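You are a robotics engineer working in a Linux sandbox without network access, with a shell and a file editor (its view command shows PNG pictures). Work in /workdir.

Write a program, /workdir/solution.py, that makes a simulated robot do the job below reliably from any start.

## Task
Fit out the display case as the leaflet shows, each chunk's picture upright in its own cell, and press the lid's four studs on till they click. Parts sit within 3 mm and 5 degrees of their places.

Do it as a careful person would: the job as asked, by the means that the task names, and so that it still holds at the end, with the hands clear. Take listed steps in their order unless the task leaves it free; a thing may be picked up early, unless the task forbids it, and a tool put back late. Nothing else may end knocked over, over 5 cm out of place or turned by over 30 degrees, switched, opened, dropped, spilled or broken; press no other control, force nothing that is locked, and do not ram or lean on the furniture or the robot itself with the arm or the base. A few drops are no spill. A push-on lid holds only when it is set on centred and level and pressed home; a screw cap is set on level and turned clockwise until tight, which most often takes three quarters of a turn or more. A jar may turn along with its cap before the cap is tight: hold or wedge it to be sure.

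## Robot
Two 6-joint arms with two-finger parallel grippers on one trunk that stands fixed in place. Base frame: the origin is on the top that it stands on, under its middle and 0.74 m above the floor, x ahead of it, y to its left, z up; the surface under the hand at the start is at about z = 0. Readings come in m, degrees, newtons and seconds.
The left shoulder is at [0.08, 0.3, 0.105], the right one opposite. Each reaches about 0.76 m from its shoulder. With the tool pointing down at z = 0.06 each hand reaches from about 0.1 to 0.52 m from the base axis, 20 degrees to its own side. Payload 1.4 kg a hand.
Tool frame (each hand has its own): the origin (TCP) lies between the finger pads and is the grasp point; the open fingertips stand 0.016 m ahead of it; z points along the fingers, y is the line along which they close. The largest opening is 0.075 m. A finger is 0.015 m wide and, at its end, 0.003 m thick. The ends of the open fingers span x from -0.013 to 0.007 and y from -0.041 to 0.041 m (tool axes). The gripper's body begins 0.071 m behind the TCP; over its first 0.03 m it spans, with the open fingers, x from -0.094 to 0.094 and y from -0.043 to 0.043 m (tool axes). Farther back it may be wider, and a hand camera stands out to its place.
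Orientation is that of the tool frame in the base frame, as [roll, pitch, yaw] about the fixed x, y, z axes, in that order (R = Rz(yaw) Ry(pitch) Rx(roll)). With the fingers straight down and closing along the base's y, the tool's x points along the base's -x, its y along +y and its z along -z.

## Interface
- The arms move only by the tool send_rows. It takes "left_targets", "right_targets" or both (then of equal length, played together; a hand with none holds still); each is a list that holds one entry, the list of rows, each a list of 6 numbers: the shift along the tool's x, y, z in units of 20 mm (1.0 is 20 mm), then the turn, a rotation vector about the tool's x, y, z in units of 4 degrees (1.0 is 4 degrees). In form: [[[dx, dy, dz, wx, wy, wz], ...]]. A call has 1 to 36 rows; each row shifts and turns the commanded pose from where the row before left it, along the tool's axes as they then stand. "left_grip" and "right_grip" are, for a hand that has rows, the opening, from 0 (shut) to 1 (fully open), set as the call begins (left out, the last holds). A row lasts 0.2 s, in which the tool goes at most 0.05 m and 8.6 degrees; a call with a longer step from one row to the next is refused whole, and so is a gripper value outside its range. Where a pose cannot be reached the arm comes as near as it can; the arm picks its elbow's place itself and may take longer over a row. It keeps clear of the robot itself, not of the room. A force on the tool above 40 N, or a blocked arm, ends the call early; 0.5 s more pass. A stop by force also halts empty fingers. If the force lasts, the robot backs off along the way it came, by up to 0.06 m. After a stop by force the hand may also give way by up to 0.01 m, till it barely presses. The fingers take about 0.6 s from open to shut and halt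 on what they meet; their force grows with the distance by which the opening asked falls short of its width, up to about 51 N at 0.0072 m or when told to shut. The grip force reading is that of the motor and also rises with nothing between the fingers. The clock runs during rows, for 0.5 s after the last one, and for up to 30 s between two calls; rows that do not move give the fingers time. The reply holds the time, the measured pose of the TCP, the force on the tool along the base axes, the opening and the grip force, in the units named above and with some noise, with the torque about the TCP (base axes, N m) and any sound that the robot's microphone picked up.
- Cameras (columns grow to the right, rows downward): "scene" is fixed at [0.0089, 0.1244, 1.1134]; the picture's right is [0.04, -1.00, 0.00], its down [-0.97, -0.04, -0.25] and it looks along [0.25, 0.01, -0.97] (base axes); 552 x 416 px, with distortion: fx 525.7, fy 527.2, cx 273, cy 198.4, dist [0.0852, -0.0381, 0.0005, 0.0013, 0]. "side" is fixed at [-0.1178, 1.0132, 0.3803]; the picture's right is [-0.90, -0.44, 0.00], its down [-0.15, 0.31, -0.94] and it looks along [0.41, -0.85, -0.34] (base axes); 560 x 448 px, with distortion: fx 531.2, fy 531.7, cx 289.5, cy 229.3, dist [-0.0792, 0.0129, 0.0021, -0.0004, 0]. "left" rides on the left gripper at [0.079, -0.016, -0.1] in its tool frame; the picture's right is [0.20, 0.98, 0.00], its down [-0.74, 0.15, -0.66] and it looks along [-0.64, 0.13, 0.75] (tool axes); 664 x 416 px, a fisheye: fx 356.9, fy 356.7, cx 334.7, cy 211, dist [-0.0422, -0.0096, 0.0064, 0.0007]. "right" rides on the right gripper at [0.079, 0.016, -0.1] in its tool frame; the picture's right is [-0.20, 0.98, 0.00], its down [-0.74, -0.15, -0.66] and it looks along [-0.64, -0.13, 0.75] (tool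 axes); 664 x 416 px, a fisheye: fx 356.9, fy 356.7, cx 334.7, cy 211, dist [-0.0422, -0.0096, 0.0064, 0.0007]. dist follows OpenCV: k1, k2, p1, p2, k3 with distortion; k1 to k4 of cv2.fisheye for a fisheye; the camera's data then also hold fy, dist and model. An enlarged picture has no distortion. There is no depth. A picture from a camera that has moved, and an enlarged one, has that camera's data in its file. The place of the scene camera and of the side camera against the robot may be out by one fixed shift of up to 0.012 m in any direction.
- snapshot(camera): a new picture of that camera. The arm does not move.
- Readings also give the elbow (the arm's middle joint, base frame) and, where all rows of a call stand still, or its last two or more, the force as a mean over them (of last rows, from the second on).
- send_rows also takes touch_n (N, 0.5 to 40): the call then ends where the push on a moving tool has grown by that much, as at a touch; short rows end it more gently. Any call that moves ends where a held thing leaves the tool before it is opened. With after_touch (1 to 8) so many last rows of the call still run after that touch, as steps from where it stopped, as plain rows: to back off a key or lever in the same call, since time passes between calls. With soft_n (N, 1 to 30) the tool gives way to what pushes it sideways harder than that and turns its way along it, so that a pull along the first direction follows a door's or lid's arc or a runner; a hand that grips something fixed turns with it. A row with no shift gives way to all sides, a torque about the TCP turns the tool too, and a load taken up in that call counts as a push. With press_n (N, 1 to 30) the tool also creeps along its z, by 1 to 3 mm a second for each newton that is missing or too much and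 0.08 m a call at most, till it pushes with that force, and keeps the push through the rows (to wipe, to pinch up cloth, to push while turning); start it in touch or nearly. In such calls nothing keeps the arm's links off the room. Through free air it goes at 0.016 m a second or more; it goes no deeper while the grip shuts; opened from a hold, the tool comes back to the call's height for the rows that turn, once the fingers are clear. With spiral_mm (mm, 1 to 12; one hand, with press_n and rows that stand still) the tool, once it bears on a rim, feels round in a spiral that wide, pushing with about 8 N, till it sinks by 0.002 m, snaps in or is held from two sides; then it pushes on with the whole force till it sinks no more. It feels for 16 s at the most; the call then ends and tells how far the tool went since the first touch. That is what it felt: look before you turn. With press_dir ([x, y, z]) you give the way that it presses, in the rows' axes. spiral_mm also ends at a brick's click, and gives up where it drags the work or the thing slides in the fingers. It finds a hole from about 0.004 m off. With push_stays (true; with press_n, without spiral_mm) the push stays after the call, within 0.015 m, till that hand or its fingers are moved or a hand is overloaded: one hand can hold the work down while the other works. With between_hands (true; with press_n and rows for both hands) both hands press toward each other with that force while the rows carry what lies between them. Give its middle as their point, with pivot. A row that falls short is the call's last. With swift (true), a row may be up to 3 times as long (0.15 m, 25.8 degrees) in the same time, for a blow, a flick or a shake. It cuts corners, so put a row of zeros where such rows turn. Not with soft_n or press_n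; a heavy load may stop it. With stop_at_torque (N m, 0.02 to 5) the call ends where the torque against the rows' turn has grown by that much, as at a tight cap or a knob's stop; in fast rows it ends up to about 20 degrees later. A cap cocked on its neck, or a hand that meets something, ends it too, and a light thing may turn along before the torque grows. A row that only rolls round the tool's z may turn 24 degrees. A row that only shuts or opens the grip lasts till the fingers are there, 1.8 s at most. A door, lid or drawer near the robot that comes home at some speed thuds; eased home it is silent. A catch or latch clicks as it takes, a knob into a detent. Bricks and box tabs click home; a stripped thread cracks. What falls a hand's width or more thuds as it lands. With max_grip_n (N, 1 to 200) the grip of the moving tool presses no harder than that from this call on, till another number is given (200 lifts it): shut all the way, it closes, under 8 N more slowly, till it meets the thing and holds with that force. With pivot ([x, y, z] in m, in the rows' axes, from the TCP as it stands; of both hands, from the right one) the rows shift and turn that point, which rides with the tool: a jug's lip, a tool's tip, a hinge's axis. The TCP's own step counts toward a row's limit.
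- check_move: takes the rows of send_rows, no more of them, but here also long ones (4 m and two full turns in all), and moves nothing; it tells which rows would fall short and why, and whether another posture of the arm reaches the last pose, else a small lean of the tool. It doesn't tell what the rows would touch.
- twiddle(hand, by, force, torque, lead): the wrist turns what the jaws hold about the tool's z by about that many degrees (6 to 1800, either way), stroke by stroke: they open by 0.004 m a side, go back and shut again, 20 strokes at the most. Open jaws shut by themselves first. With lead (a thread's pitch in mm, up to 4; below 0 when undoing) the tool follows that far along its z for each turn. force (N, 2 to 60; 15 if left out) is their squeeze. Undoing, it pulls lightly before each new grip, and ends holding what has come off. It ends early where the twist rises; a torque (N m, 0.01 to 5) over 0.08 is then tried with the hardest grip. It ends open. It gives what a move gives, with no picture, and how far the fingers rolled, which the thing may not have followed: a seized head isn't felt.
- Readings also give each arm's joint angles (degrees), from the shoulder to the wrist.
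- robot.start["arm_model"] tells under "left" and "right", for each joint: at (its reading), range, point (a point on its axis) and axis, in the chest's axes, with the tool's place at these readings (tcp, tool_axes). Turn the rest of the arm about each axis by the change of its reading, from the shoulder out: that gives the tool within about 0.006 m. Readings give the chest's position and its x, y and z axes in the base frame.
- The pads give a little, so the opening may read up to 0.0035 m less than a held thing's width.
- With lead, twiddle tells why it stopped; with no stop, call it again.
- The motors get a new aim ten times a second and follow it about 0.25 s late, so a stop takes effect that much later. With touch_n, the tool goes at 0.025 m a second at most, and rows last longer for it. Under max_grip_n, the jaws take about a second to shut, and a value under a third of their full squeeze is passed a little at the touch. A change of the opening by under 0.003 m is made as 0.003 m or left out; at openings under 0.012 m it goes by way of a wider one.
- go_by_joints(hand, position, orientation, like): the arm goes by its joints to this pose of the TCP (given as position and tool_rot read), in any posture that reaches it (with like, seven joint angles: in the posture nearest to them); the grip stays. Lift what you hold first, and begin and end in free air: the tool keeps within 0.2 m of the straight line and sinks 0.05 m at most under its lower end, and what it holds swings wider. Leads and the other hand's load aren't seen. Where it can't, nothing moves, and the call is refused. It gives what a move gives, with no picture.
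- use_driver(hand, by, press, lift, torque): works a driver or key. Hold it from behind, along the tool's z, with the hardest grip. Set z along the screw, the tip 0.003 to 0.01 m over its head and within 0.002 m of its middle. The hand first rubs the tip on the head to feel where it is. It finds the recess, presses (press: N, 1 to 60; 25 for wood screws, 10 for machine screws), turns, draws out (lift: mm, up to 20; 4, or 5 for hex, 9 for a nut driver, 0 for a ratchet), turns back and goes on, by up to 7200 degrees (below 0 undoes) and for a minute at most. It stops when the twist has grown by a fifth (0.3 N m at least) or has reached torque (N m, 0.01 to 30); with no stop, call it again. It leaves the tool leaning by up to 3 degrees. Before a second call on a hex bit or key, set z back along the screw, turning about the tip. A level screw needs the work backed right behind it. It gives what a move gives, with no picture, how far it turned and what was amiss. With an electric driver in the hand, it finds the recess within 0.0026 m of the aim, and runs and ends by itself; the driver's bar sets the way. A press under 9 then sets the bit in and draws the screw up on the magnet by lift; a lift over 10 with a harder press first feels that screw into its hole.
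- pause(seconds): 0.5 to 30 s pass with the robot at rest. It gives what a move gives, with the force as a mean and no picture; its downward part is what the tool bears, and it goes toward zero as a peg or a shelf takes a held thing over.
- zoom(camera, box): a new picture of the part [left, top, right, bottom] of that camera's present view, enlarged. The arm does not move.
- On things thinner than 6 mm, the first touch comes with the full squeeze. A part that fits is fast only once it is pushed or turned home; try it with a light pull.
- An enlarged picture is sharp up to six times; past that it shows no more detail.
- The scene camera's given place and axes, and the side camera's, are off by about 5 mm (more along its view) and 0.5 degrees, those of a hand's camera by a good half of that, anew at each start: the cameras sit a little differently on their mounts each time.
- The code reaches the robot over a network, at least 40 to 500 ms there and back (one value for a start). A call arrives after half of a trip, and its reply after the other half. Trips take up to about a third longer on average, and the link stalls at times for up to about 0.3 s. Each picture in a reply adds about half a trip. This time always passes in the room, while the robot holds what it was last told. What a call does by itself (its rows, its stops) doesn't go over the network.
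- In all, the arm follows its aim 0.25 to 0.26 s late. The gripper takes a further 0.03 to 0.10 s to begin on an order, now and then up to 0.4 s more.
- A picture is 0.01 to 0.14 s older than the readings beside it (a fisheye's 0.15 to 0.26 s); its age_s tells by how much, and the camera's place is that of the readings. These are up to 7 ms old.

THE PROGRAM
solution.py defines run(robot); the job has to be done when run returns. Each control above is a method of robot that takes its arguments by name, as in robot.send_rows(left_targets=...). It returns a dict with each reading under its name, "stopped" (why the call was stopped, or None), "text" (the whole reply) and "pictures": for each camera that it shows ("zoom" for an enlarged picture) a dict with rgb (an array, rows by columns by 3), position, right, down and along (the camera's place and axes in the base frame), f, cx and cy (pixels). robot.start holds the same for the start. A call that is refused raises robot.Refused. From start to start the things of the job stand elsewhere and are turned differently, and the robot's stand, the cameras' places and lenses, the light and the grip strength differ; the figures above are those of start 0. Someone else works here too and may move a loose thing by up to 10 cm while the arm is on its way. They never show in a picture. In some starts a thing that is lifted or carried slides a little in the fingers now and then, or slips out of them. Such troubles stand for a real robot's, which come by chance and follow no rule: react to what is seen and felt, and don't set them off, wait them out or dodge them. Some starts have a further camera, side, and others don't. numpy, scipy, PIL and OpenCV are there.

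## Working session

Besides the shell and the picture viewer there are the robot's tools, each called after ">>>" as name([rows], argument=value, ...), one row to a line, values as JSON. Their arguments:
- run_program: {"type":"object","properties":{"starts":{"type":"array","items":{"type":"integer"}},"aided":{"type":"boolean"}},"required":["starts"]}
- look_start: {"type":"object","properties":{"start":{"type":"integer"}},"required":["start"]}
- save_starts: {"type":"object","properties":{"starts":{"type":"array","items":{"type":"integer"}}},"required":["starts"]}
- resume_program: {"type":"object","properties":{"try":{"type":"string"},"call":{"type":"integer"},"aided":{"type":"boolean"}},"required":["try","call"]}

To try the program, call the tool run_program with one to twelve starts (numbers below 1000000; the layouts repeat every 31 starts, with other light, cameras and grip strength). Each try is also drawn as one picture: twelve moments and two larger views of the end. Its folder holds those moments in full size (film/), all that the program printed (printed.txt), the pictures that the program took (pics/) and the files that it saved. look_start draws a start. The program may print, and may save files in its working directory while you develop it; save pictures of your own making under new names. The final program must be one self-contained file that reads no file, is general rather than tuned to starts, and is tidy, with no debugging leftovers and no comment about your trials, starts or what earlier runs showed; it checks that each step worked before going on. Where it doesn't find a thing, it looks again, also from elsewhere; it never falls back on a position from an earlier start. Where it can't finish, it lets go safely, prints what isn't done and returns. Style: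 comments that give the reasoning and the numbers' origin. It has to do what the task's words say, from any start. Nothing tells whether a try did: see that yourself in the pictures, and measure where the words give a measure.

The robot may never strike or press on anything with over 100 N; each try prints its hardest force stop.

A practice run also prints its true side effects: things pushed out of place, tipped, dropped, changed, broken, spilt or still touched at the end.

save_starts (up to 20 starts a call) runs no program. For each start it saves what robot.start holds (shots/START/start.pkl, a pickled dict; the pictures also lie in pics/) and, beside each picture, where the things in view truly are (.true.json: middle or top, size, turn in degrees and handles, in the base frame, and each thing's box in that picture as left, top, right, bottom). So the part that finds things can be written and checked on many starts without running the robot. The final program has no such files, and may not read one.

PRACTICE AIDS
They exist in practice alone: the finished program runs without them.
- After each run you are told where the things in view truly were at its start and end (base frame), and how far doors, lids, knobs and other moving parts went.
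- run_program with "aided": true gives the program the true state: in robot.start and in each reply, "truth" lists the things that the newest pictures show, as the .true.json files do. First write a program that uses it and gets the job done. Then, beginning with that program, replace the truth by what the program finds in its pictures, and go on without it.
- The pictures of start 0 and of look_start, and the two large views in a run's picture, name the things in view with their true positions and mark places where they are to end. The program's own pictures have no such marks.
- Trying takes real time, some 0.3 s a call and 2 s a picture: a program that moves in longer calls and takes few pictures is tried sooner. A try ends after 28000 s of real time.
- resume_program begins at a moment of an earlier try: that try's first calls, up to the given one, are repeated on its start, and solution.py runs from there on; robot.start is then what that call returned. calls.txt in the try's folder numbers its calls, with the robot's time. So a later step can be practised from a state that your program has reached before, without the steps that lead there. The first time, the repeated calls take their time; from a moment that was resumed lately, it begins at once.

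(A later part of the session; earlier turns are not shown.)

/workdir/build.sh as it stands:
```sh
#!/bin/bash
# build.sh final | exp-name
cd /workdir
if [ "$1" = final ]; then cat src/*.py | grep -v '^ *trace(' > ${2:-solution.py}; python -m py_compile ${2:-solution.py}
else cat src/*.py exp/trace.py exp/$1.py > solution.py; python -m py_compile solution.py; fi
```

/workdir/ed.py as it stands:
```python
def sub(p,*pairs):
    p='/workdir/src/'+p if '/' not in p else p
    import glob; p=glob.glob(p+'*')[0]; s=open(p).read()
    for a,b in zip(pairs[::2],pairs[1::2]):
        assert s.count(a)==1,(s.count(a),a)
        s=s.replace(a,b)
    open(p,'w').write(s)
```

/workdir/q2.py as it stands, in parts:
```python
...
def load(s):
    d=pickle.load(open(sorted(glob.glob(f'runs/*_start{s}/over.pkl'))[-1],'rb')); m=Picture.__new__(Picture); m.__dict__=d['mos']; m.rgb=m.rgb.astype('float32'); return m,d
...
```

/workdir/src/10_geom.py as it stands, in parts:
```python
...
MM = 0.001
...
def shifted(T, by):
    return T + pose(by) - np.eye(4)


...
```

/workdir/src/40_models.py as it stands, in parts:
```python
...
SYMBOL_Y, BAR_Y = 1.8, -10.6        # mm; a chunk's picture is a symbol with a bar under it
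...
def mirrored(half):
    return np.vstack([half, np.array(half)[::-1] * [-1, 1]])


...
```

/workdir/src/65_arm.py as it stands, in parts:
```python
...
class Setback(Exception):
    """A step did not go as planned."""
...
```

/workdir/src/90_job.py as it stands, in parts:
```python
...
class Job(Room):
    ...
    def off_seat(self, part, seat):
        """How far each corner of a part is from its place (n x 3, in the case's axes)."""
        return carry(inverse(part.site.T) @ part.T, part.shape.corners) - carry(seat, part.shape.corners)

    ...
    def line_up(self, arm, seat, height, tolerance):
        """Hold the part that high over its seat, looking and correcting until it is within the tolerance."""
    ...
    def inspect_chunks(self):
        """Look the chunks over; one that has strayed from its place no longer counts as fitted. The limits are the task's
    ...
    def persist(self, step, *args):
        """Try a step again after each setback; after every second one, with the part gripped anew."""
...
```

```bash
cd /workdir && cat src/40_models.py
```

```text
# ---------------------------------------------------------------- the things of the job
# Sizes are measured from enlarged pictures. Each thing's origin lies under its middle.
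# The case's x runs along its length, and its nameplate faces -y.

RIM, FLOOR, PIN_TOP = 35.5 * MM, 7.5 * MM, 47 * MM
PINS = rectangle(139.5 * MM, 65.5 * MM, RIM)
CELL_PITCH, ROW_PITCH = 68 * MM, 62 * MM
SLOT_SIDES = (-71.4, -64.6, -3.4, 3.4, 64.6, 71.4)      # mm; the same for the case's slots and the long divider's notches
DIVIDER_HEIGHT, CHUNK_HEIGHT, LID_THICKNESS = 28 * MM, 19 * MM, 4 * MM
PIN_JUT = PIN_TOP - RIM - LID_THICKNESS         # how far a pin stands out of the lid
RACK_SEATS = [pose((0, -32 * MM * k, 4.5 * MM)) for k in range(4)]      # the long divider's first


def box(x, y, z):
    """Corners of a block given in millimetres."""
    return block(x, y, z) * MM


def circle(radius, z, n=24):
    angles = np.arange(n) * 2 * np.pi / n
    return np.c_[radius * np.cos(angles), radius * np.sin(angles), np.full(n, z)]


def column(radius, *heights):
    return np.vstack([circle(radius, z, 12) for z in heights])


def with_dividers(pieces, edges, dividers):
    """One shape of these pieces and edges and of the dividers, as (shape, seat) pairs, that stand in them."""
    return Shape(pieces + [(carry(seat, shape.corners), PINE) for shape, seat in dividers],
                 edges + [np.c_[carry(seat, shape.edges[:, :3]), shape.edges[:, 3:] @ seat[:3, :3].T] for shape, seat in dividers])


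def case_shape(dividers):
    ends = (-133, *SLOT_SIDES, 133)
    pieces = [(box(x, (59 * s, 64 * s), (0, 35.5)), WALNUT) for x in zip(ends[::2], ends[1::2]) for s in (-1, 1)]
    pieces += [(box((-146, 146), (64 * s, 72 * s), (0, 35.5)), WALNUT) for s in (-1, 1)]
    pieces += [(box((133 * s, 146 * s), (-72, 72), (0, 35.5)), WALNUT) for s in (-1, 1)]
    pieces += [(box((-133, 133), (-64, 64), (0, 7.5)), FELT)]
    pieces += [(box((-1.1, 1.1), (-1.1, 1.1), (0, 11)) + pin, HIDING) for pin in PINS]
    outlines = [(0.146, 0.072, RIM), (0.146, 0.072, 0), (0.1331, 0.0591, RIM), (0.1331, 0.0591, FLOOR)]
    edges = [loop(rectangle(*sizes)) for sizes in outlines]
    # A hand that holds the long divider sees neither end of the case, so the slots must tell where along it it is.
    for x, s in itertools.product(SLOT_SIDES, (-1, 1)):
        edges += [line(*box((x,), (59 * s, 64 * s), (35.5,)), 1.5 * MM), line(*box((x,), (59 * s,), (15, 35.5)), 5 * MM)]
    shape = with_dividers(pieces, edges, dividers)
    shape.materials[:8][shape.faces[:8, :, 0] != 0] = SLOT
    return shape


def divider_shape(*ends):
    """A slat whose top edge runs between these pairs of ends (mm), with notches from one pair to the next."""
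    foot = rectangle(ends[-1] * MM, 3 * MM, 0)
    tops = [(rectangle((b - a) / 2, 3, 0) + [(a + b) / 2, 0, 0]) * MM + DIVIDER_HEIGHT * UP for a, b in zip(ends[::2], ends[1::2])]
    edges = [line(corner, corner + DIVIDER_HEIGHT * UP, 2 * MM) for corner in foot]
    edges += [line(corners[k - 1], corners[k], 3 * MM if k % 2 else 1.2 * MM) for corners in [foot] + tops for k in range(4)]
    pieces = [np.vstack([top, top * [1, 1, 0]]) for top in tops] + [np.vstack([foot, foot + DIVIDER_HEIGHT / 2 * UP])]
    return Shape([(points, PINE) for points in pieces], edges)


def flat_divider_shape(notched_edge, *ends):
    """A slat as it shows when it lies flat, with notches cut half way in from the edge at that height (mm)."""
    teeth = list(zip(ends[::2], ends[1::2]))
    profile = [corner for a, b in teeth for corner in ((a, 14), (a, notched_edge), (b, notched_edge), (b, 14))]
    profile += [(ends[-1], 28 - notched_edge), (ends[0], 28 - notched_edge)]
    faces = [np.insert(profile, 1, y, axis=1) * MM for y in (-3, 3)]
    edges = [line(a, b, 4 * MM if a[2] == b[2] else 1.2 * MM) for face in faces for a, b in zip(face, np.roll(face, 1, 0))]
    pieces = [box(tooth, (-3, 3), (0, 28)) for tooth in teeth] + [box((ends[0], ends[-1]), (-3, 3), (14, 28 - notched_edge))]
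    return Shape([(points, PINE) for points in pieces], edges)


def rack_shape(dividers):
    foot = rectangle(0.055, 0.062, 0) - [0, 0.048, 0]
    top = foot + UP * 0.012
    return with_dividers([(np.vstack([foot, top]), BEECH)], [loop(foot), loop(top)], dividers)


class Turned(Shape):
    """A part that is round about its z, from (radius, height) pairs in millimetres."""

    def __init__(self, profile, material=BRASS, roughness=Shape.roughness):
        rings = [circle(r * MM, z * MM) for r, z in profile]
        super().__init__([(np.vstack(rings), material)], [loop(corners)[::2] for corners in rings], berth=3 * MM)
        self.material, self.roughness = material, roughness

    def outline(self, picture, T, others):
        uv = picture.project(carry(T, self.corners))
        around = cv2.convexHull(uv.astype(np.float32), returnPoints=False).ravel()
        edges = loop(self.corners[around], 1.5 * MM)
        X, at, normal = edge_pixels(picture, T, edges)
        normal *= np.sign(((at - uv.mean(0)) * normal).sum(1, keepdims=True))
        distance, behind, _ = cast(others, picture.rays(at + 1.5 * normal))
        keep = picture.inside(at) & (distance > np.linalg.norm(X, axis=1) - 3 * MM) & (behind != HIDING)
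        keep &= ~behind_sheet(others, X)
        found = edges[keep, :3], normal[keep], 0.7 * (TINTS[behind[keep]] - TINTS[self.material])    # its rim mirrors what is around
        # In a close-up, the rings where its slope changes show well inside that outline.
        X, at, normal = edge_pixels(picture, T, self.edges)
        keep = np.array([cv2.pointPolygonTest(np.float32(uv[around]), point, True) > 14 for point in at.tolist()])
        keep &= picture.inside(at) & (cast([(self, T)] + list(others), unit(X))[0] > np.linalg.norm(X, axis=1) - 0.5 * MM)
        return tuple(map(np.vstack, zip(found, (self.edges[keep, :3], normal[keep], 0 * X[keep]))))


class Lid(Shape):
    """The clear sheet with its knob. The sheet hides nothing; it makes what lies behind it paler and bluer."""

    HAZE = np.array([0.06, 0.15, 0.10])

    def __init__(self):
        sheet = box((-149, 149), (-75, 75), (0, 4)), SHEET
        self.sheet, self.knob = Shape([sheet]), Turned([(7.7, 4), (10.7, 11), (10.7, 23)])
        super().__init__([sheet, (box((-9, 9), (-9, 9), (4, 23)), BRASS)], [loop(rectangle(0.149, 0.075, LID_THICKNESS))])

    def cast(self, T, rays):
        return self.knob.cast(T, rays)

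    def outline(self, picture, T, others):
        edges, outward = self.edges.copy(), np.cross(self.edges[:, 3:], UP)
        edges[((inverse(T)[:3, 3] - edges[:, :3]) * outward).sum(1) > 0, 2] = 0     # near sides end at their foot
        X, uv, normal = edge_pixels(picture, T, edges)
        out = picture.project(carry(T, edges[:, :3] + MM * outward)) - uv
        normal *= -np.sign((out * normal).sum(1, keepdims=True))
        distance, behind, _ = cast([(self, T)] + list(others), unit(X))
        keep = picture.inside(uv) & (distance > np.linalg.norm(X, axis=1)) & (behind == MAT)
        for side in -4, 4:
            keep &= cast(others, picture.rays(uv + side * normal))[1] == MAT
        sheet = edges[keep, :3], normal[keep], np.tile(self.HAZE, (keep.sum(), 1))
        return tuple(map(np.vstack, zip(sheet, self.knob.outline(picture, T, [*others, (self.sheet, T)]))))


SYMBOL_Y, BAR_Y = 1.8, -10.6        # mm; a chunk's picture is a symbol with a bar under it


def ring(n, radii):
    angles, r = np.arange(n) * 2 * np.pi / n, np.resize(radii, n)
    return np.c_[r * np.sin(angles), SYMBOL_Y + r * np.cos(angles)]


def mirrored(half):
    return np.vstack([half, np.array(half)[::-1] * [-1, 1]])


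# Each chunk's paint and the outline of its symbol (mm; +y is up in its picture), in the
# leaflet's order: back row from left to right, then front row, as seen from the nameplate.
CHUNKS = {
    "red": ((185, 45, 35), mirrored([(0, 6.2), (1.3, 9.1), (5, 10.3), (8.4, 8.8), (9.9, 5.4), (8.3, 1.6),
                                     (1.7, -4.4), (0, -7)])),
    "yellow": ((205, 160, 28), ring(22, [9.4, 6])),
    "blue": ((40, 72, 140), mirrored([(0, 8.1), (2.5, 1.2), (3.9, 1.2), (6.3, 8.7), (8.4, 2.2), (9.7, 0.4),
                                      (9.6, -4.5)])),
    "pink": ((225, 125, 145), ring(32, [8.6])),
    "green": ((42, 103, 42), ring(50, [9.7, 9.4, 8.8, 7.7, 6.4, 5, 6.4, 7.7, 8.8, 9.4])),
    "black": ((52, 43, 42), [(3.9, 11), (-6.5, 0.4), (-0.6, 0.2), (-3.5, -7.5), (6.8, 3.8), (1.1, 4)]),
    "orange": ((190, 90, 22), mirrored([(0, 11.4), (8, 2.4), (3.2, 2.6), (3.5, -7.3)])),
    "purple": ((100, 45, 118), ring(10, [9.7, 4.4])),
}


class Chunk(Shape):
    """A lump of stone. Its outline is irregular, so it is known by the picture on its flat top."""

    HALF, FINE = 15, 10         # the drawing reaches 15 mm each way, with 10 pixels to the millimetre
    smear = 0.5

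    def __init__(self, colour):
        super().__init__([(np.vstack([circle(MM, z, 12) * [18, 16, 1] for z in (0, CHUNK_HEIGHT)]), HIDING)],
                         berth=3 * MM)
        self.colour, (paint, symbol) = colour, CHUNKS[colour]
        white, dark, n = (210, 185, 165), (42, 34, 30), 2 * self.HALF * self.FINE
        image = np.full((n, n, 3), paint, np.uint8)

        def draw(points, fill, pen):
            corners = [np.int32((np.array(points) * self.FINE + n / 2 - 0.5) * 16)]
            cv2.fillPoly(image, corners, fill, cv2.LINE_AA, 4)
            if pen:
                cv2.polylines(image, corners, True, dark, pen, cv2.LINE_AA, 4)

        draw(symbol, white, 8)
        if colour in ("yellow", "green"):
            draw(ring(24, 3.2), CHUNKS["orange" if colour == "yellow" else "yellow"][0], 8)
        if colour == "pink":
            for end in ring(8, 8.6)[[0, 3, 4, 5]]:
                draw([end, (0, SYMBOL_Y)], dark, 11)
        self.dark_bar = colour in ("yellow", "pink", "orange")
        draw(rectangle(7, 0.7, 0)[:, :2] + [0, BAR_Y], dark if self.dark_bar else white, 0)
        self.image = image.astype(np.float32)

    def drawing(self, xy, blur):
        """The picture's log colours at points of the top, as a camera sees them that blurs by so much."""
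        image = np.log(cv2.GaussianBlur(self.image, (0, 0), blur / MM * self.FINE) + 10)
        at = ((xy[..., :2] / MM + self.HALF) * self.FINE - 0.5).astype(np.float32)
        return cv2.remap(image, at.reshape(len(at), -1, 2), None, cv2.INTER_LINEAR,
                         borderMode=cv2.BORDER_REPLICATE).reshape(xy.shape[:-1] + (3,))

    def blur_in(self, picture, T):
        return 0.35 * MM + 0.9 * length(T[:3, 3]) / picture.focal[0]

    def search(self, picture, T, reach, turns):
        """The pose in the plane of T, within reach of it and at one of these turns, that matches best."""
        pitch, half = 0.7 * MM, 17
        view = level_grid(half + int(reach / pitch) + 1, pitch, CHUNK_HEIGHT)
        seen = unshaded(np.log(picture.sample(picture.project(carry(T, view))) + 10))
        drawn = self.drawing(level_grid(half, pitch, 0) @ about(2, turns)[:, None], self.blur_in(picture, T))
        scores = np.array([cv2.matchTemplate(seen, unshaded(one), cv2.TM_CCOEFF_NORMED) for one in drawn])
        k, row, column = np.unravel_index(scores.argmax(), scores.shape)
        return self.turned_to_bar(picture, T @ standing(*view[row + half, column + half, :2], turns[k])), scores.max()

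    def turned_to_bar(self, picture, T):
        """Most symbols look alike at several turns, so the bar has the last word: a line that stands out to both sides."""
        turns, middle = np.arange(-180, 180, 3) * DEG, np.array([0, SYMBOL_Y * MM, CHUNK_HEIGHT])
        across = np.array([[(x, y, 0) for x in np.arange(-5.5, 6)] for y in BAR_Y - SYMBOL_Y + np.arange(-4, 5) * 0.7]) * MM
        light = np.log(picture.sample(picture.project(carry(T, across @ about(2, -turns)[:, None] + middle))) + 10).mean(3)
        light *= 1 if self.dark_bar else -1
        contrast = np.median(np.minimum(light[:, :3], light[:, 6:]) - light[:, 3:6], 2).max(1)
        best = turns[contrast.argmax()]
        if abs(best) < 12 * DEG or contrast.max() < 0.2:        # chips and shadows give up to 0.16
            return T
        return T @ pose(middle, about(2, best)) @ pose(-middle)

    def fit(self, picture, guess, cov, others):
        """Gauss-Newton on the colours of the top, allowing for the light's colour and for soft shadows."""
        prior = np.linalg.inv(cov)
        X = level_grid(26, 0.5 * MM, CHUNK_HEIGHT).reshape(-1, 3)
        X = X[np.hypot(X[:, 0], X[:, 1]) < 13.5 * MM]
        sd = np.sqrt(np.diag(cov))
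        steps = min(int(3 * sd[5] / (6 * DEG)) + 1, 30)
        T, _ = self.search(picture, guess, min(3 * length(sd[:3]), 0.05), np.arange(-steps, steps + 1) * 6 * DEG)
        if abs(yaw_of(inverse(guess) @ T)) > (steps + 1) * 6 * DEG:
            return Fit(guess, cov)
        there = carry(T, X)
        shows = picture.inside(picture.project(there))
        shows &= cast(others(T), unit(there))[0] > np.linalg.norm(there, axis=1)
        pixels = len(np.unique(picture.project(there[shows]).round(), axis=0))
        if shows.mean() < 0.45 or pixels < 150:     # with less, too many things look alike
            return Fit(guess, cov)
        X = X[shows]
        drawn = self.drawing(X, self.blur_in(picture, T))
        shade = np.linalg.qr(np.array([X[:, 0] ** i * X[:, 1] ** j for i in range(4) for j in range(4 - i)]).T)[0]
        colours, image = np.linalg.qr(np.c_[shade, drawn])[0], np.log(picture.rgb + 10)
        for _ in range(10):
            seen = picture.sample(picture.project(carry(T, X)), image)
            slope = np.stack([picture.sample(picture.project(carry(T, X + e)), image) -
                              picture.sample(picture.project(carry(T, X - e)), image) for e in 0.2 * MM * np.eye(3)], 2)
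            J = np.concatenate([slope, np.cross(X[:, None], slope)], 2).reshape(len(X), 18) / (0.4 * MM)
            J = (J - colours @ (colours.T @ J)).reshape(-1, 6)
            miss = (seen - colours @ (colours.T @ seen)).ravel()
            # Chips in the paint count little; about 60 neighbouring values share one error.
            Jw = J / (60 * (miss.var() + 0.3 * miss ** 2) + 1e-6)[:, None]
            information = Jw.T @ J
            T = T @ nudge(-np.linalg.solve(information + prior, Jw.T @ miss + prior @ as_six(inverse(guess) @ T)))
        alike = np.dot(*(unit((v - shade @ (shade.T @ v)).ravel()) for v in (seen, drawn)))
        return Fit(T, np.linalg.inv(information + prior), information,
                   (information + prior) @ as_six(inverse(guess) @ T), max(alike, 0) ** 2, len(X))


def unshaded(image):
    return image - cv2.GaussianBlur(image.mean(2), (0, 0), 4, borderType=cv2.BORDER_REPLICATE)[..., None]


def level_grid(half, pitch, z):
    steps = np.arange(-half, half + 1) * pitch
    return np.stack(np.broadcast_arrays(steps[None], steps[:, None], z), -1)


LID = Lid()
LONG_DIVIDER, SHORT_DIVIDER = divider_shape(-137.5, *SLOT_SIDES, 137.5), divider_shape(-63.5, 63.5)
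LONG_FLAT, SHORT_FLAT = flat_divider_shape(28, -137.5, *SLOT_SIDES, 137.5), flat_divider_shape(0, -63.5, -3.4, 3.4, 63.5)
STUD, PIN = Turned([(8, 0), (8, 13), (5, 16)]), Turned([(2.5, 0), (2.5, 10), (1.7, 11.5)])
LUMP = Turned([(16.5, 0), (16.5, 19)], STONE, 1.3 * MM)        # a chunk whose picture does not show
# The leaflet is a tent 0.42 m wide whose 0.3 m face leans back at 59 degrees; origin mid-foot, facing -x.
LEAFLET = Shape([(np.array([[x, y, z] for y in (-0.21, 0.21) for x, z in ((0, 0), (0.155, 0.257), (0.2, 0))]), PAPER)],
                [line((0, -0.21, 0), (0, 0.21, 0))] + [line((0, y, 0), (0.062, y, 0.103)) for y in (-0.21, 0.21)],
                berth=6 * MM)
```

```bash
cd /workdir && export OMP_NUM_THREADS=1 PYTHONPATH=.:$PYTHONPATH; python pa.py 062 063 064 >/dev/null; python - <<'E'
import pickle,numpy as np
np.set_printoptions(precision=2,suppress=True,linewidth=170)
R=pickle.load(open('pa.pkl','rb'))
P=[50,75,90,97,100]
for k in 'lu','dn','left':
    V=np.array([r[k] for r in R]); print(k,len(V),'yaw',np.percentile(abs(V[:,5]),P),'tilt',np.percentile(np.hypot(V[:,3],V[:,4]),P),'corner',np.percentile(np.abs(V[:,:2]).max(1)+0.3*abs(V[:,5]),P))
V=np.array([r['true'] for r in R]); print(V.shape, np.percentile(abs(V[:,-1]),P), V[:,-1].mean())
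V=np.array([r['ins'][-1] for r in R if r['ins']]); print(np.percentile(abs(V[:,5]),P))
E
cat exp/trace.py | head -90
```

```text
lu 214 yaw [0.1  0.16 0.26 0.34 0.44] tilt [0.19 0.26 0.36 0.46 0.72] corner [0.62 0.84 0.94 1.09 1.24]
dn 214 yaw [0.1  0.17 0.26 0.37 0.47] tilt [0.21 0.34 0.47 0.58 1.15] corner [0.77 1.03 1.21 1.29 1.92]
left 214 yaw [0.2 0.3 0.5 0.7 2.1] tilt [0. 0. 0. 0. 0.] corner [0.86 1.22 1.53 1.83 2.39]
(214, 3) [10.5 10.5 10.5 10.5 10.5] 10.5
[0.33 0.58 0.84 1.13 1.64]
import pickle, time, os
LIMIT=3300
np.set_printoptions(precision=2, suppress=True, linewidth=250)
U_=np.r_[[MM]*3,[DEG]*3]
_st={'n':0,'t0':time.time(),'calls':0,'pics':[]}
def log(*a):
    with open('log.txt','a') as f: print('%4d %3d'%(time.time()-_st['t0'],_st['calls']),*a,file=f)
def trace(kind,*a):
    if time.time()-_st['t0']>LIMIT: raise TimeoutError('too long')
    if kind=='reply':
        a[0].reply=a[1]; P=_st.setdefault('P',{}); N={}; z=lambda t:(t['centre'][0]+1j*t['centre'][1])*1000
        for t in a[1].get('truth') or []:
            k=t['name'][:3]
            if k=='dis': _st['c']=t
            c=_st.get('c',t); r=(z(t)-z(c))*np.exp(-1j*np.radians(c['yaw']))
            if k=='sho': k+='%+d'%round(r.real/68)
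            if k=='pre': k='st'+'-+'[int(r.real>0)]+'-+'[int(r.imag>0)]
            if abs(r.real)<150 and abs(r.imag)<75 and t['centre'][2] in((.048,) if k[:2] in('st','cl') else (.017,.018,.022,.024)): N[k]=np.array(t['centre'][:2])/MM
            else: P.pop(k,0)
        D={k:(v-P[k]).round().astype(int).tolist() for k,v in N.items() if k in P and np.abs(v-P[k]).max()>0.5}; P.update(N)
        if 'red' in P and sum(np.abs(v).sum() for v in D.values())>3 and len(D)>2: log('JOLT',str(D).replace("'","").replace(', ',',').replace(': ',''))
    elif kind=='send':
        side,n,opt,r=a; _st['calls']+=1; _st['truth']=r.get('truth',_st.get('truth'))
        extra=[l for l in r['text'].split('\n') if not l.startswith(('left_','right_','clock','chest','left joints','right joints'))]
        log('  send',side[0],n,{k:(round(v,2) if isinstance(v,float) else v) for k,v in opt.items() if k!='press_dir'},np.array(r[side+'_position'])/MM,'F',r.get(side+'_mean force',r[side+'_contact_force']),'gap',r[side+'_finger_gap'],r['stopped'] or '',*extra)
    elif kind=='overview':
        job,m=a; d=dict(m.__dict__); d['rgb']=np.clip(m.rgb,0,255).astype('uint8')
        pickle.dump({'start':job.robot.start,'q':[x.q for x in job.arms],'mos':d,'mat':job.mat},open('over.pkl','wb'))
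    elif kind=='setback':
        dump(a[1])
        import traceback; log('SETBACK#%d'%_st['dumps'],a[0],'@',' '.join(f.name for f in traceback.extract_tb(__import__('sys').exc_info()[2])[1:]))
    elif kind=='left':
        job,part,seat=a; t=''
        c=tr('disp'); key=part.name[:5] if part not in job.studs+[job.lid] else 'press' if part in job.studs else 'clear'
        key='red' if key.startswith('red') else key
        if c and tr(key):
            C=standing(*c[0][0][:2],c[0][1]*DEG)@inverse(job.case.T)@part.site.T@seat; b=min(tr(key),key=lambda x:length(x[0]-C[:3,3]))
            t='TRUE %s yaw %.0f tilt %s'%((carry(inverse(C),b[0])/MM).round(1),(b[1]-yaw_of(C)/DEG+90)%180-90,b[2])
        log('LEFT',part.name,(as_six(inverse(seat)@inverse(part.site.T)@part.T)/U_).round(1),'max %.1f'%(np.abs(job.off_seat(part,seat)).max()/MM),t)
    elif kind=='found':
        job,t=a
        if t.handled: log('FOUND',t.name,[k for k in ('upright','flat','on_side','on_bevel','on_head','cornered') if getattr(t,k,0) is getattr(t.lie,'usual',t.lie)],carry(t.T,t.shape.middle)/MM,'z',t.T[:3,2],'x',t.T[:3,0],'TRUE',sorted(tr(t.name[:3] if t not in job.studs else 'press'),key=lambda x:length(x[0]-t.T[:3,3]))[:1])
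    elif kind=='measured':
        job,thing,cam,fit,doubt=a; arm=cam.parent
        if arm in job.arms:
            with open('meas.pkl','ab') as f: pickle.dump(dict(n=_st['n'],name=thing.name,side=arm.side,q=arm.q,load=arm.load and arm.load.name,held=job.hand_of(thing) is arm,parent=getattr(thing.parent,'name',None),G=fit.T,info=fit.information,pull=fit.pull,guess=inverse(cam.T)@thing.T,doubt=doubt,T=thing.T,cam=cam.local,err=arm.error.copy(),truth=_st.get('truth'),share=fit.share,F=arm.reply[arm.side+'_contact_force']),f)
    elif kind=='picture':
        _st['calls']+=1; a[0].n=len(_st['pics']); _st['pics'].append(0)
    elif kind=='fit':
        thing,pics,guess,cov,fit,others=a; _st['n']+=1
        log('  fit#%d'%_st['n'],thing.name,pics[0].camera,len(pics),'share %.2f n %d'%(fit.share,fit.count),'d',as_six(inverse(guess)@fit.T)/U_,'sd',np.sqrt(np.diag(fit.cov))/U_)
        ims=[]
        for pic in pics:
            im=np.ascontiguousarray((255*(np.clip(pic.rgb[...,::-1],0,255)/255)**0.75).astype('uint8'))
            for T,col in ((guess,(0,0,255)),(fit.T,(0,255,255))):
                if isinstance(thing.shape,Chunk): X=np.vstack([circle(.0135,.019,30),line((-.007,-.0106,.019),(.007,-.0106,.019),2*MM)[:,:3]])
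                else: X=thing.shape.outline(pic,T,others)[0] if T is fit.T else thing.shape.corners
                for uv in pic.project(carry(T,X)): cv2.circle(im,tuple(np.int32(np.clip(uv,-1e4,1e4)*16)),9,col,-1,cv2.LINE_AA,4)
            if pic.width>700:
                c=np.clip(pic.project(fit.T[:3,3]).astype(int)-[300,220],0,[pic.width-600,pic.height-440]); im=im[c[1]:c[1]+440,c[0]:c[0]+600]
            ims.append(cv2.imencode('.jpg',im,[1,88])[1])
        with open('fits.pkl','ab') as f: pickle.dump((_st['n'],thing.name,ims,[getattr(p,'n',0) if p.width<700 else -1 for p in pics],guess,fit.T,cov,[({k:getattr(getattr(s,'knob',s),k) for k in ('faces','materials','middle','radius')} if s is not LID else None,T) for s,T in others if length(carry(T,s.middle)-fit.T[:3,3])<s.radius+thing.shape.radius+.15],fit.share),f)
    else: log(kind,*a)
def dump(job):
    M=job.belief.members; idx=lambda m: None if m is None else -1 if m is job.belief else M.index(m)
    S=[{k:(idx(v) if k in('parent','load') else v) for k,v in m.__dict__.items() if k in('parent','load','local','error','q','gap','known','fitted','command','reading','handled','shunned')} for m in M]
    for s,m in zip(S,M):
        if getattr(m,'lie',None): s['lie_name']=[k for k in ('upright','flat','on_side','on_bevel','on_head','cornered') if getattr(m,k,0) is getattr(m.lie,'usual',m.lie)][0]
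    _st['dumps']=_st.get('dumps',0)+1
    pickle.dump({'S':S,'cov':job.belief.cov,'mat':job.mat,'truth':_st.get('truth')},open('state%d.pkl'%_st['dumps'],'wb'))
def tr(name): return [(t['centre'],t['yaw'],t['tilt']) for t in _st['truth'] or [] if t['name'].startswith(name)]
```

```bash
cd /workdir && export OMP_NUM_THREADS=1 PYTHONPATH=.:$PYTHONPATH; rm -rf src_bak64; cp -r src src_bak64; python - <<'E'
from ed import sub
sub('90','''        for _ in range(3):
            self.line_up(arm, shifted(seat, -drift), 2.5 * MM, 1 * MM)''','''        for tolerance in np.array([0.75, 0.8, 0.9, 1.1, 3]) * MM:
            self.line_up(arm, shifted(seat, -drift), 2.5 * MM, 0.6 * MM)''',
'''            if np.abs(off).max() < 1.3 * MM:
                return
            drift += 0.6 * off.mean(0)
        if np.abs(self.off_seat(part, seat)).max() > 3 * MM:
            raise Setback(f"the {part.name} did not come down on its place")''',
'''            if np.abs(off).max() < tolerance:
                return
            drift += 0.6 * off.mean(0)
        raise Setback(f"the {part.name} did not come down on its place")''',
'''    def inspect_chunks(self):
        """Look the chunks over; one that has strayed from its place no longer counts as fitted. The limits are the task's
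        3 mm and 5 degrees less my error of measuring and, while the lid is off, less a little for what is yet to come."""
        unseen, limit = list(self.chunks), (2.7 if self.lid.fitted else 2.4) * MM
''','''    def inspect_chunks(self, limit=2.7 * MM):
        """Look the chunks over; one that has strayed from its place no longer counts as fitted.
        The limits are the task's 3 mm and 5 degrees less my error of measuring."""
        unseen = list(self.chunks)
''',
'''        """The chunks stand loose, and a jolt as the lid goes on may shift them. So they are looked over before and after."""
        for attempt in range(4):
            if attempt:
                self.persist(self.lift_lid)
            self.persist(self.inspect_chunks)
            for part in self.chunks + [self.lid]:
                self.persist(self.install, part)
            self.persist(self.inspect_chunks)
''','''        """The chunks stand loose, and a jolt as the lid goes on may shift them. So they are looked over before and after,
        with some of their tolerance kept in hand for the jolts that are yet to come."""
        for attempt in range(4):
            if attempt:
                self.persist(self.lift_lid)
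            self.persist(self.inspect_chunks, 1.8 * MM)
            for part in self.chunks + [self.lid]:
                self.persist(self.install, part)
            self.persist(self.inspect_chunks, (2.1 + 0.2 * attempt) * MM)
''')
sub('80','np.array([1.9, 1.9, 5])','np.array([1.5, 1.5, 5])')
sub('40','SYMBOL_Y, BAR_Y = 1.8, -10.6 ','SYMBOL_Y, BAR_Y = 1.4, -11.0 ',
'''mirrored([(0, 6.2), (1.3, 9.1), (5, 10.3), (8.4, 8.8), (9.9, 5.4), (8.3, 1.6),
                                     (1.7, -4.4), (0, -7)])''','''mirrored([(0, 5.8), (1.3, 8.7), (5, 9.9), (8.4, 8.4), (9.9, 5), (8.3, 1.2),
                                     (1.7, -4.8), (0, -7.4)])''',
'''mirrored([(0, 8.1), (2.5, 1.2), (3.9, 1.2), (6.3, 8.7), (8.4, 2.2), (9.7, 0.4),
                                      (9.6, -4.5)])''','''mirrored([(0, 7.7), (2.5, 0.8), (3.9, 0.8), (6.3, 8.3), (8.4, 1.8), (9.7, 0), (9.6, -4.9)])''',
'[(3.9, 11), (-6.5, 0.4), (-0.6, 0.2), (-3.5, -7.5), (6.8, 3.8), (1.1, 4)]','[(3.9, 10.6), (-6.5, 0), (-0.6, -0.2), (-3.5, -7.9), (6.8, 3.4), (1.1, 3.6)]',
'[(0, 11.4), (8, 2.4), (3.2, 2.6), (3.5, -7.3)]','[(0, 11), (8, 2), (3.2, 2.2), (3.5, -7.7)]')
E
grep -n "SYMBOL_Y\|BAR_Y" src/*.py; ./build.sh e5; cat sm.sh; cat ch3.py
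```

```text
src/40_models.py:130:SYMBOL_Y, BAR_Y = 1.4, -11.0        # mm; a chunk's picture is a symbol with a bar under it
src/40_models.py:135:    return np.c_[r * np.sin(angles), SYMBOL_Y + r * np.cos(angles)]
src/40_models.py:181:                draw([end, (0, SYMBOL_Y)], dark, 11)
src/40_models.py:183:        draw(rectangle(7, 0.7, 0)[:, :2] + [0, BAR_Y], dark if self.dark_bar else white, 0)
src/40_models.py:208:        turns, middle = np.arange(-180, 180, 3) * DEG, np.array([0, SYMBOL_Y * MM, CHUNK_HEIGHT])
src/40_models.py:209:        across = np.array([[(x, y, 0) for x in np.arange(-5.5, 6)] for y in BAR_Y - SYMBOL_Y + np.arange(-4, 5) * 0.7]) * MM
#!/bin/bash
# sm.sh run-prefix : setbacks etc.
for d in runs/$1*; do echo "== $(basename $d) $(grep -h ' END ' $d/log.txt | sed 's/.*END//; s/ [a-z][a-z] / /g')"; grep -h "SETBACK\|heard: [^s]\|Error\|passed its limit\|left the tool${2:+\\|$2}" $d/log.txt | sed 's/  */ /g; s/send \(.\) .*gap [0-9.]*/\1/; s/; the commanded.*//; s/(the readings.*//; s/install //; s/stopped in row.*hand)://' | cut -c1-130 | awk '{k=$0; sub(/^ *[0-9]+ [0-9]+ (SETBACK#[0-9]+)?/,"",k); if(k!=p)print; p=k}' | head -${3:-12}; done
# ch3.py prefix : chunk shift over the stud stage as inspected (first/last through-lid inspection)
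import sys,glob,re,numpy as np
for pre in sys.argv[1:]:
  for d in sorted(glob.glob('runs/%s*'%pre)):
    A={};B={};stud=False
    for l in open(d+'/log.txt'):
        if ' plan stud' in l: stud=True
        m=re.search(r'inspected (\w+) chunk \[(.*)\]',l)
        if m: (B if stud else A)[m.group(1)]=np.array(m.group(2).split(),float)[:2]
    K=[k for k in A if k in B]
    if K: print(d[5:].ljust(13),'before %.1f after %.1f shift'%(max(np.hypot(*A[k]) for k in K),max(np.hypot(*B[k]) for k in K)),' '.join('%4.1f,%4.1f |'%tuple(B[k]-A[k]) for k in K if k in('red','pink','green','purple')),'max %.1f'%max(np.hypot(*(B[k]-A[k])) for k in K))
```

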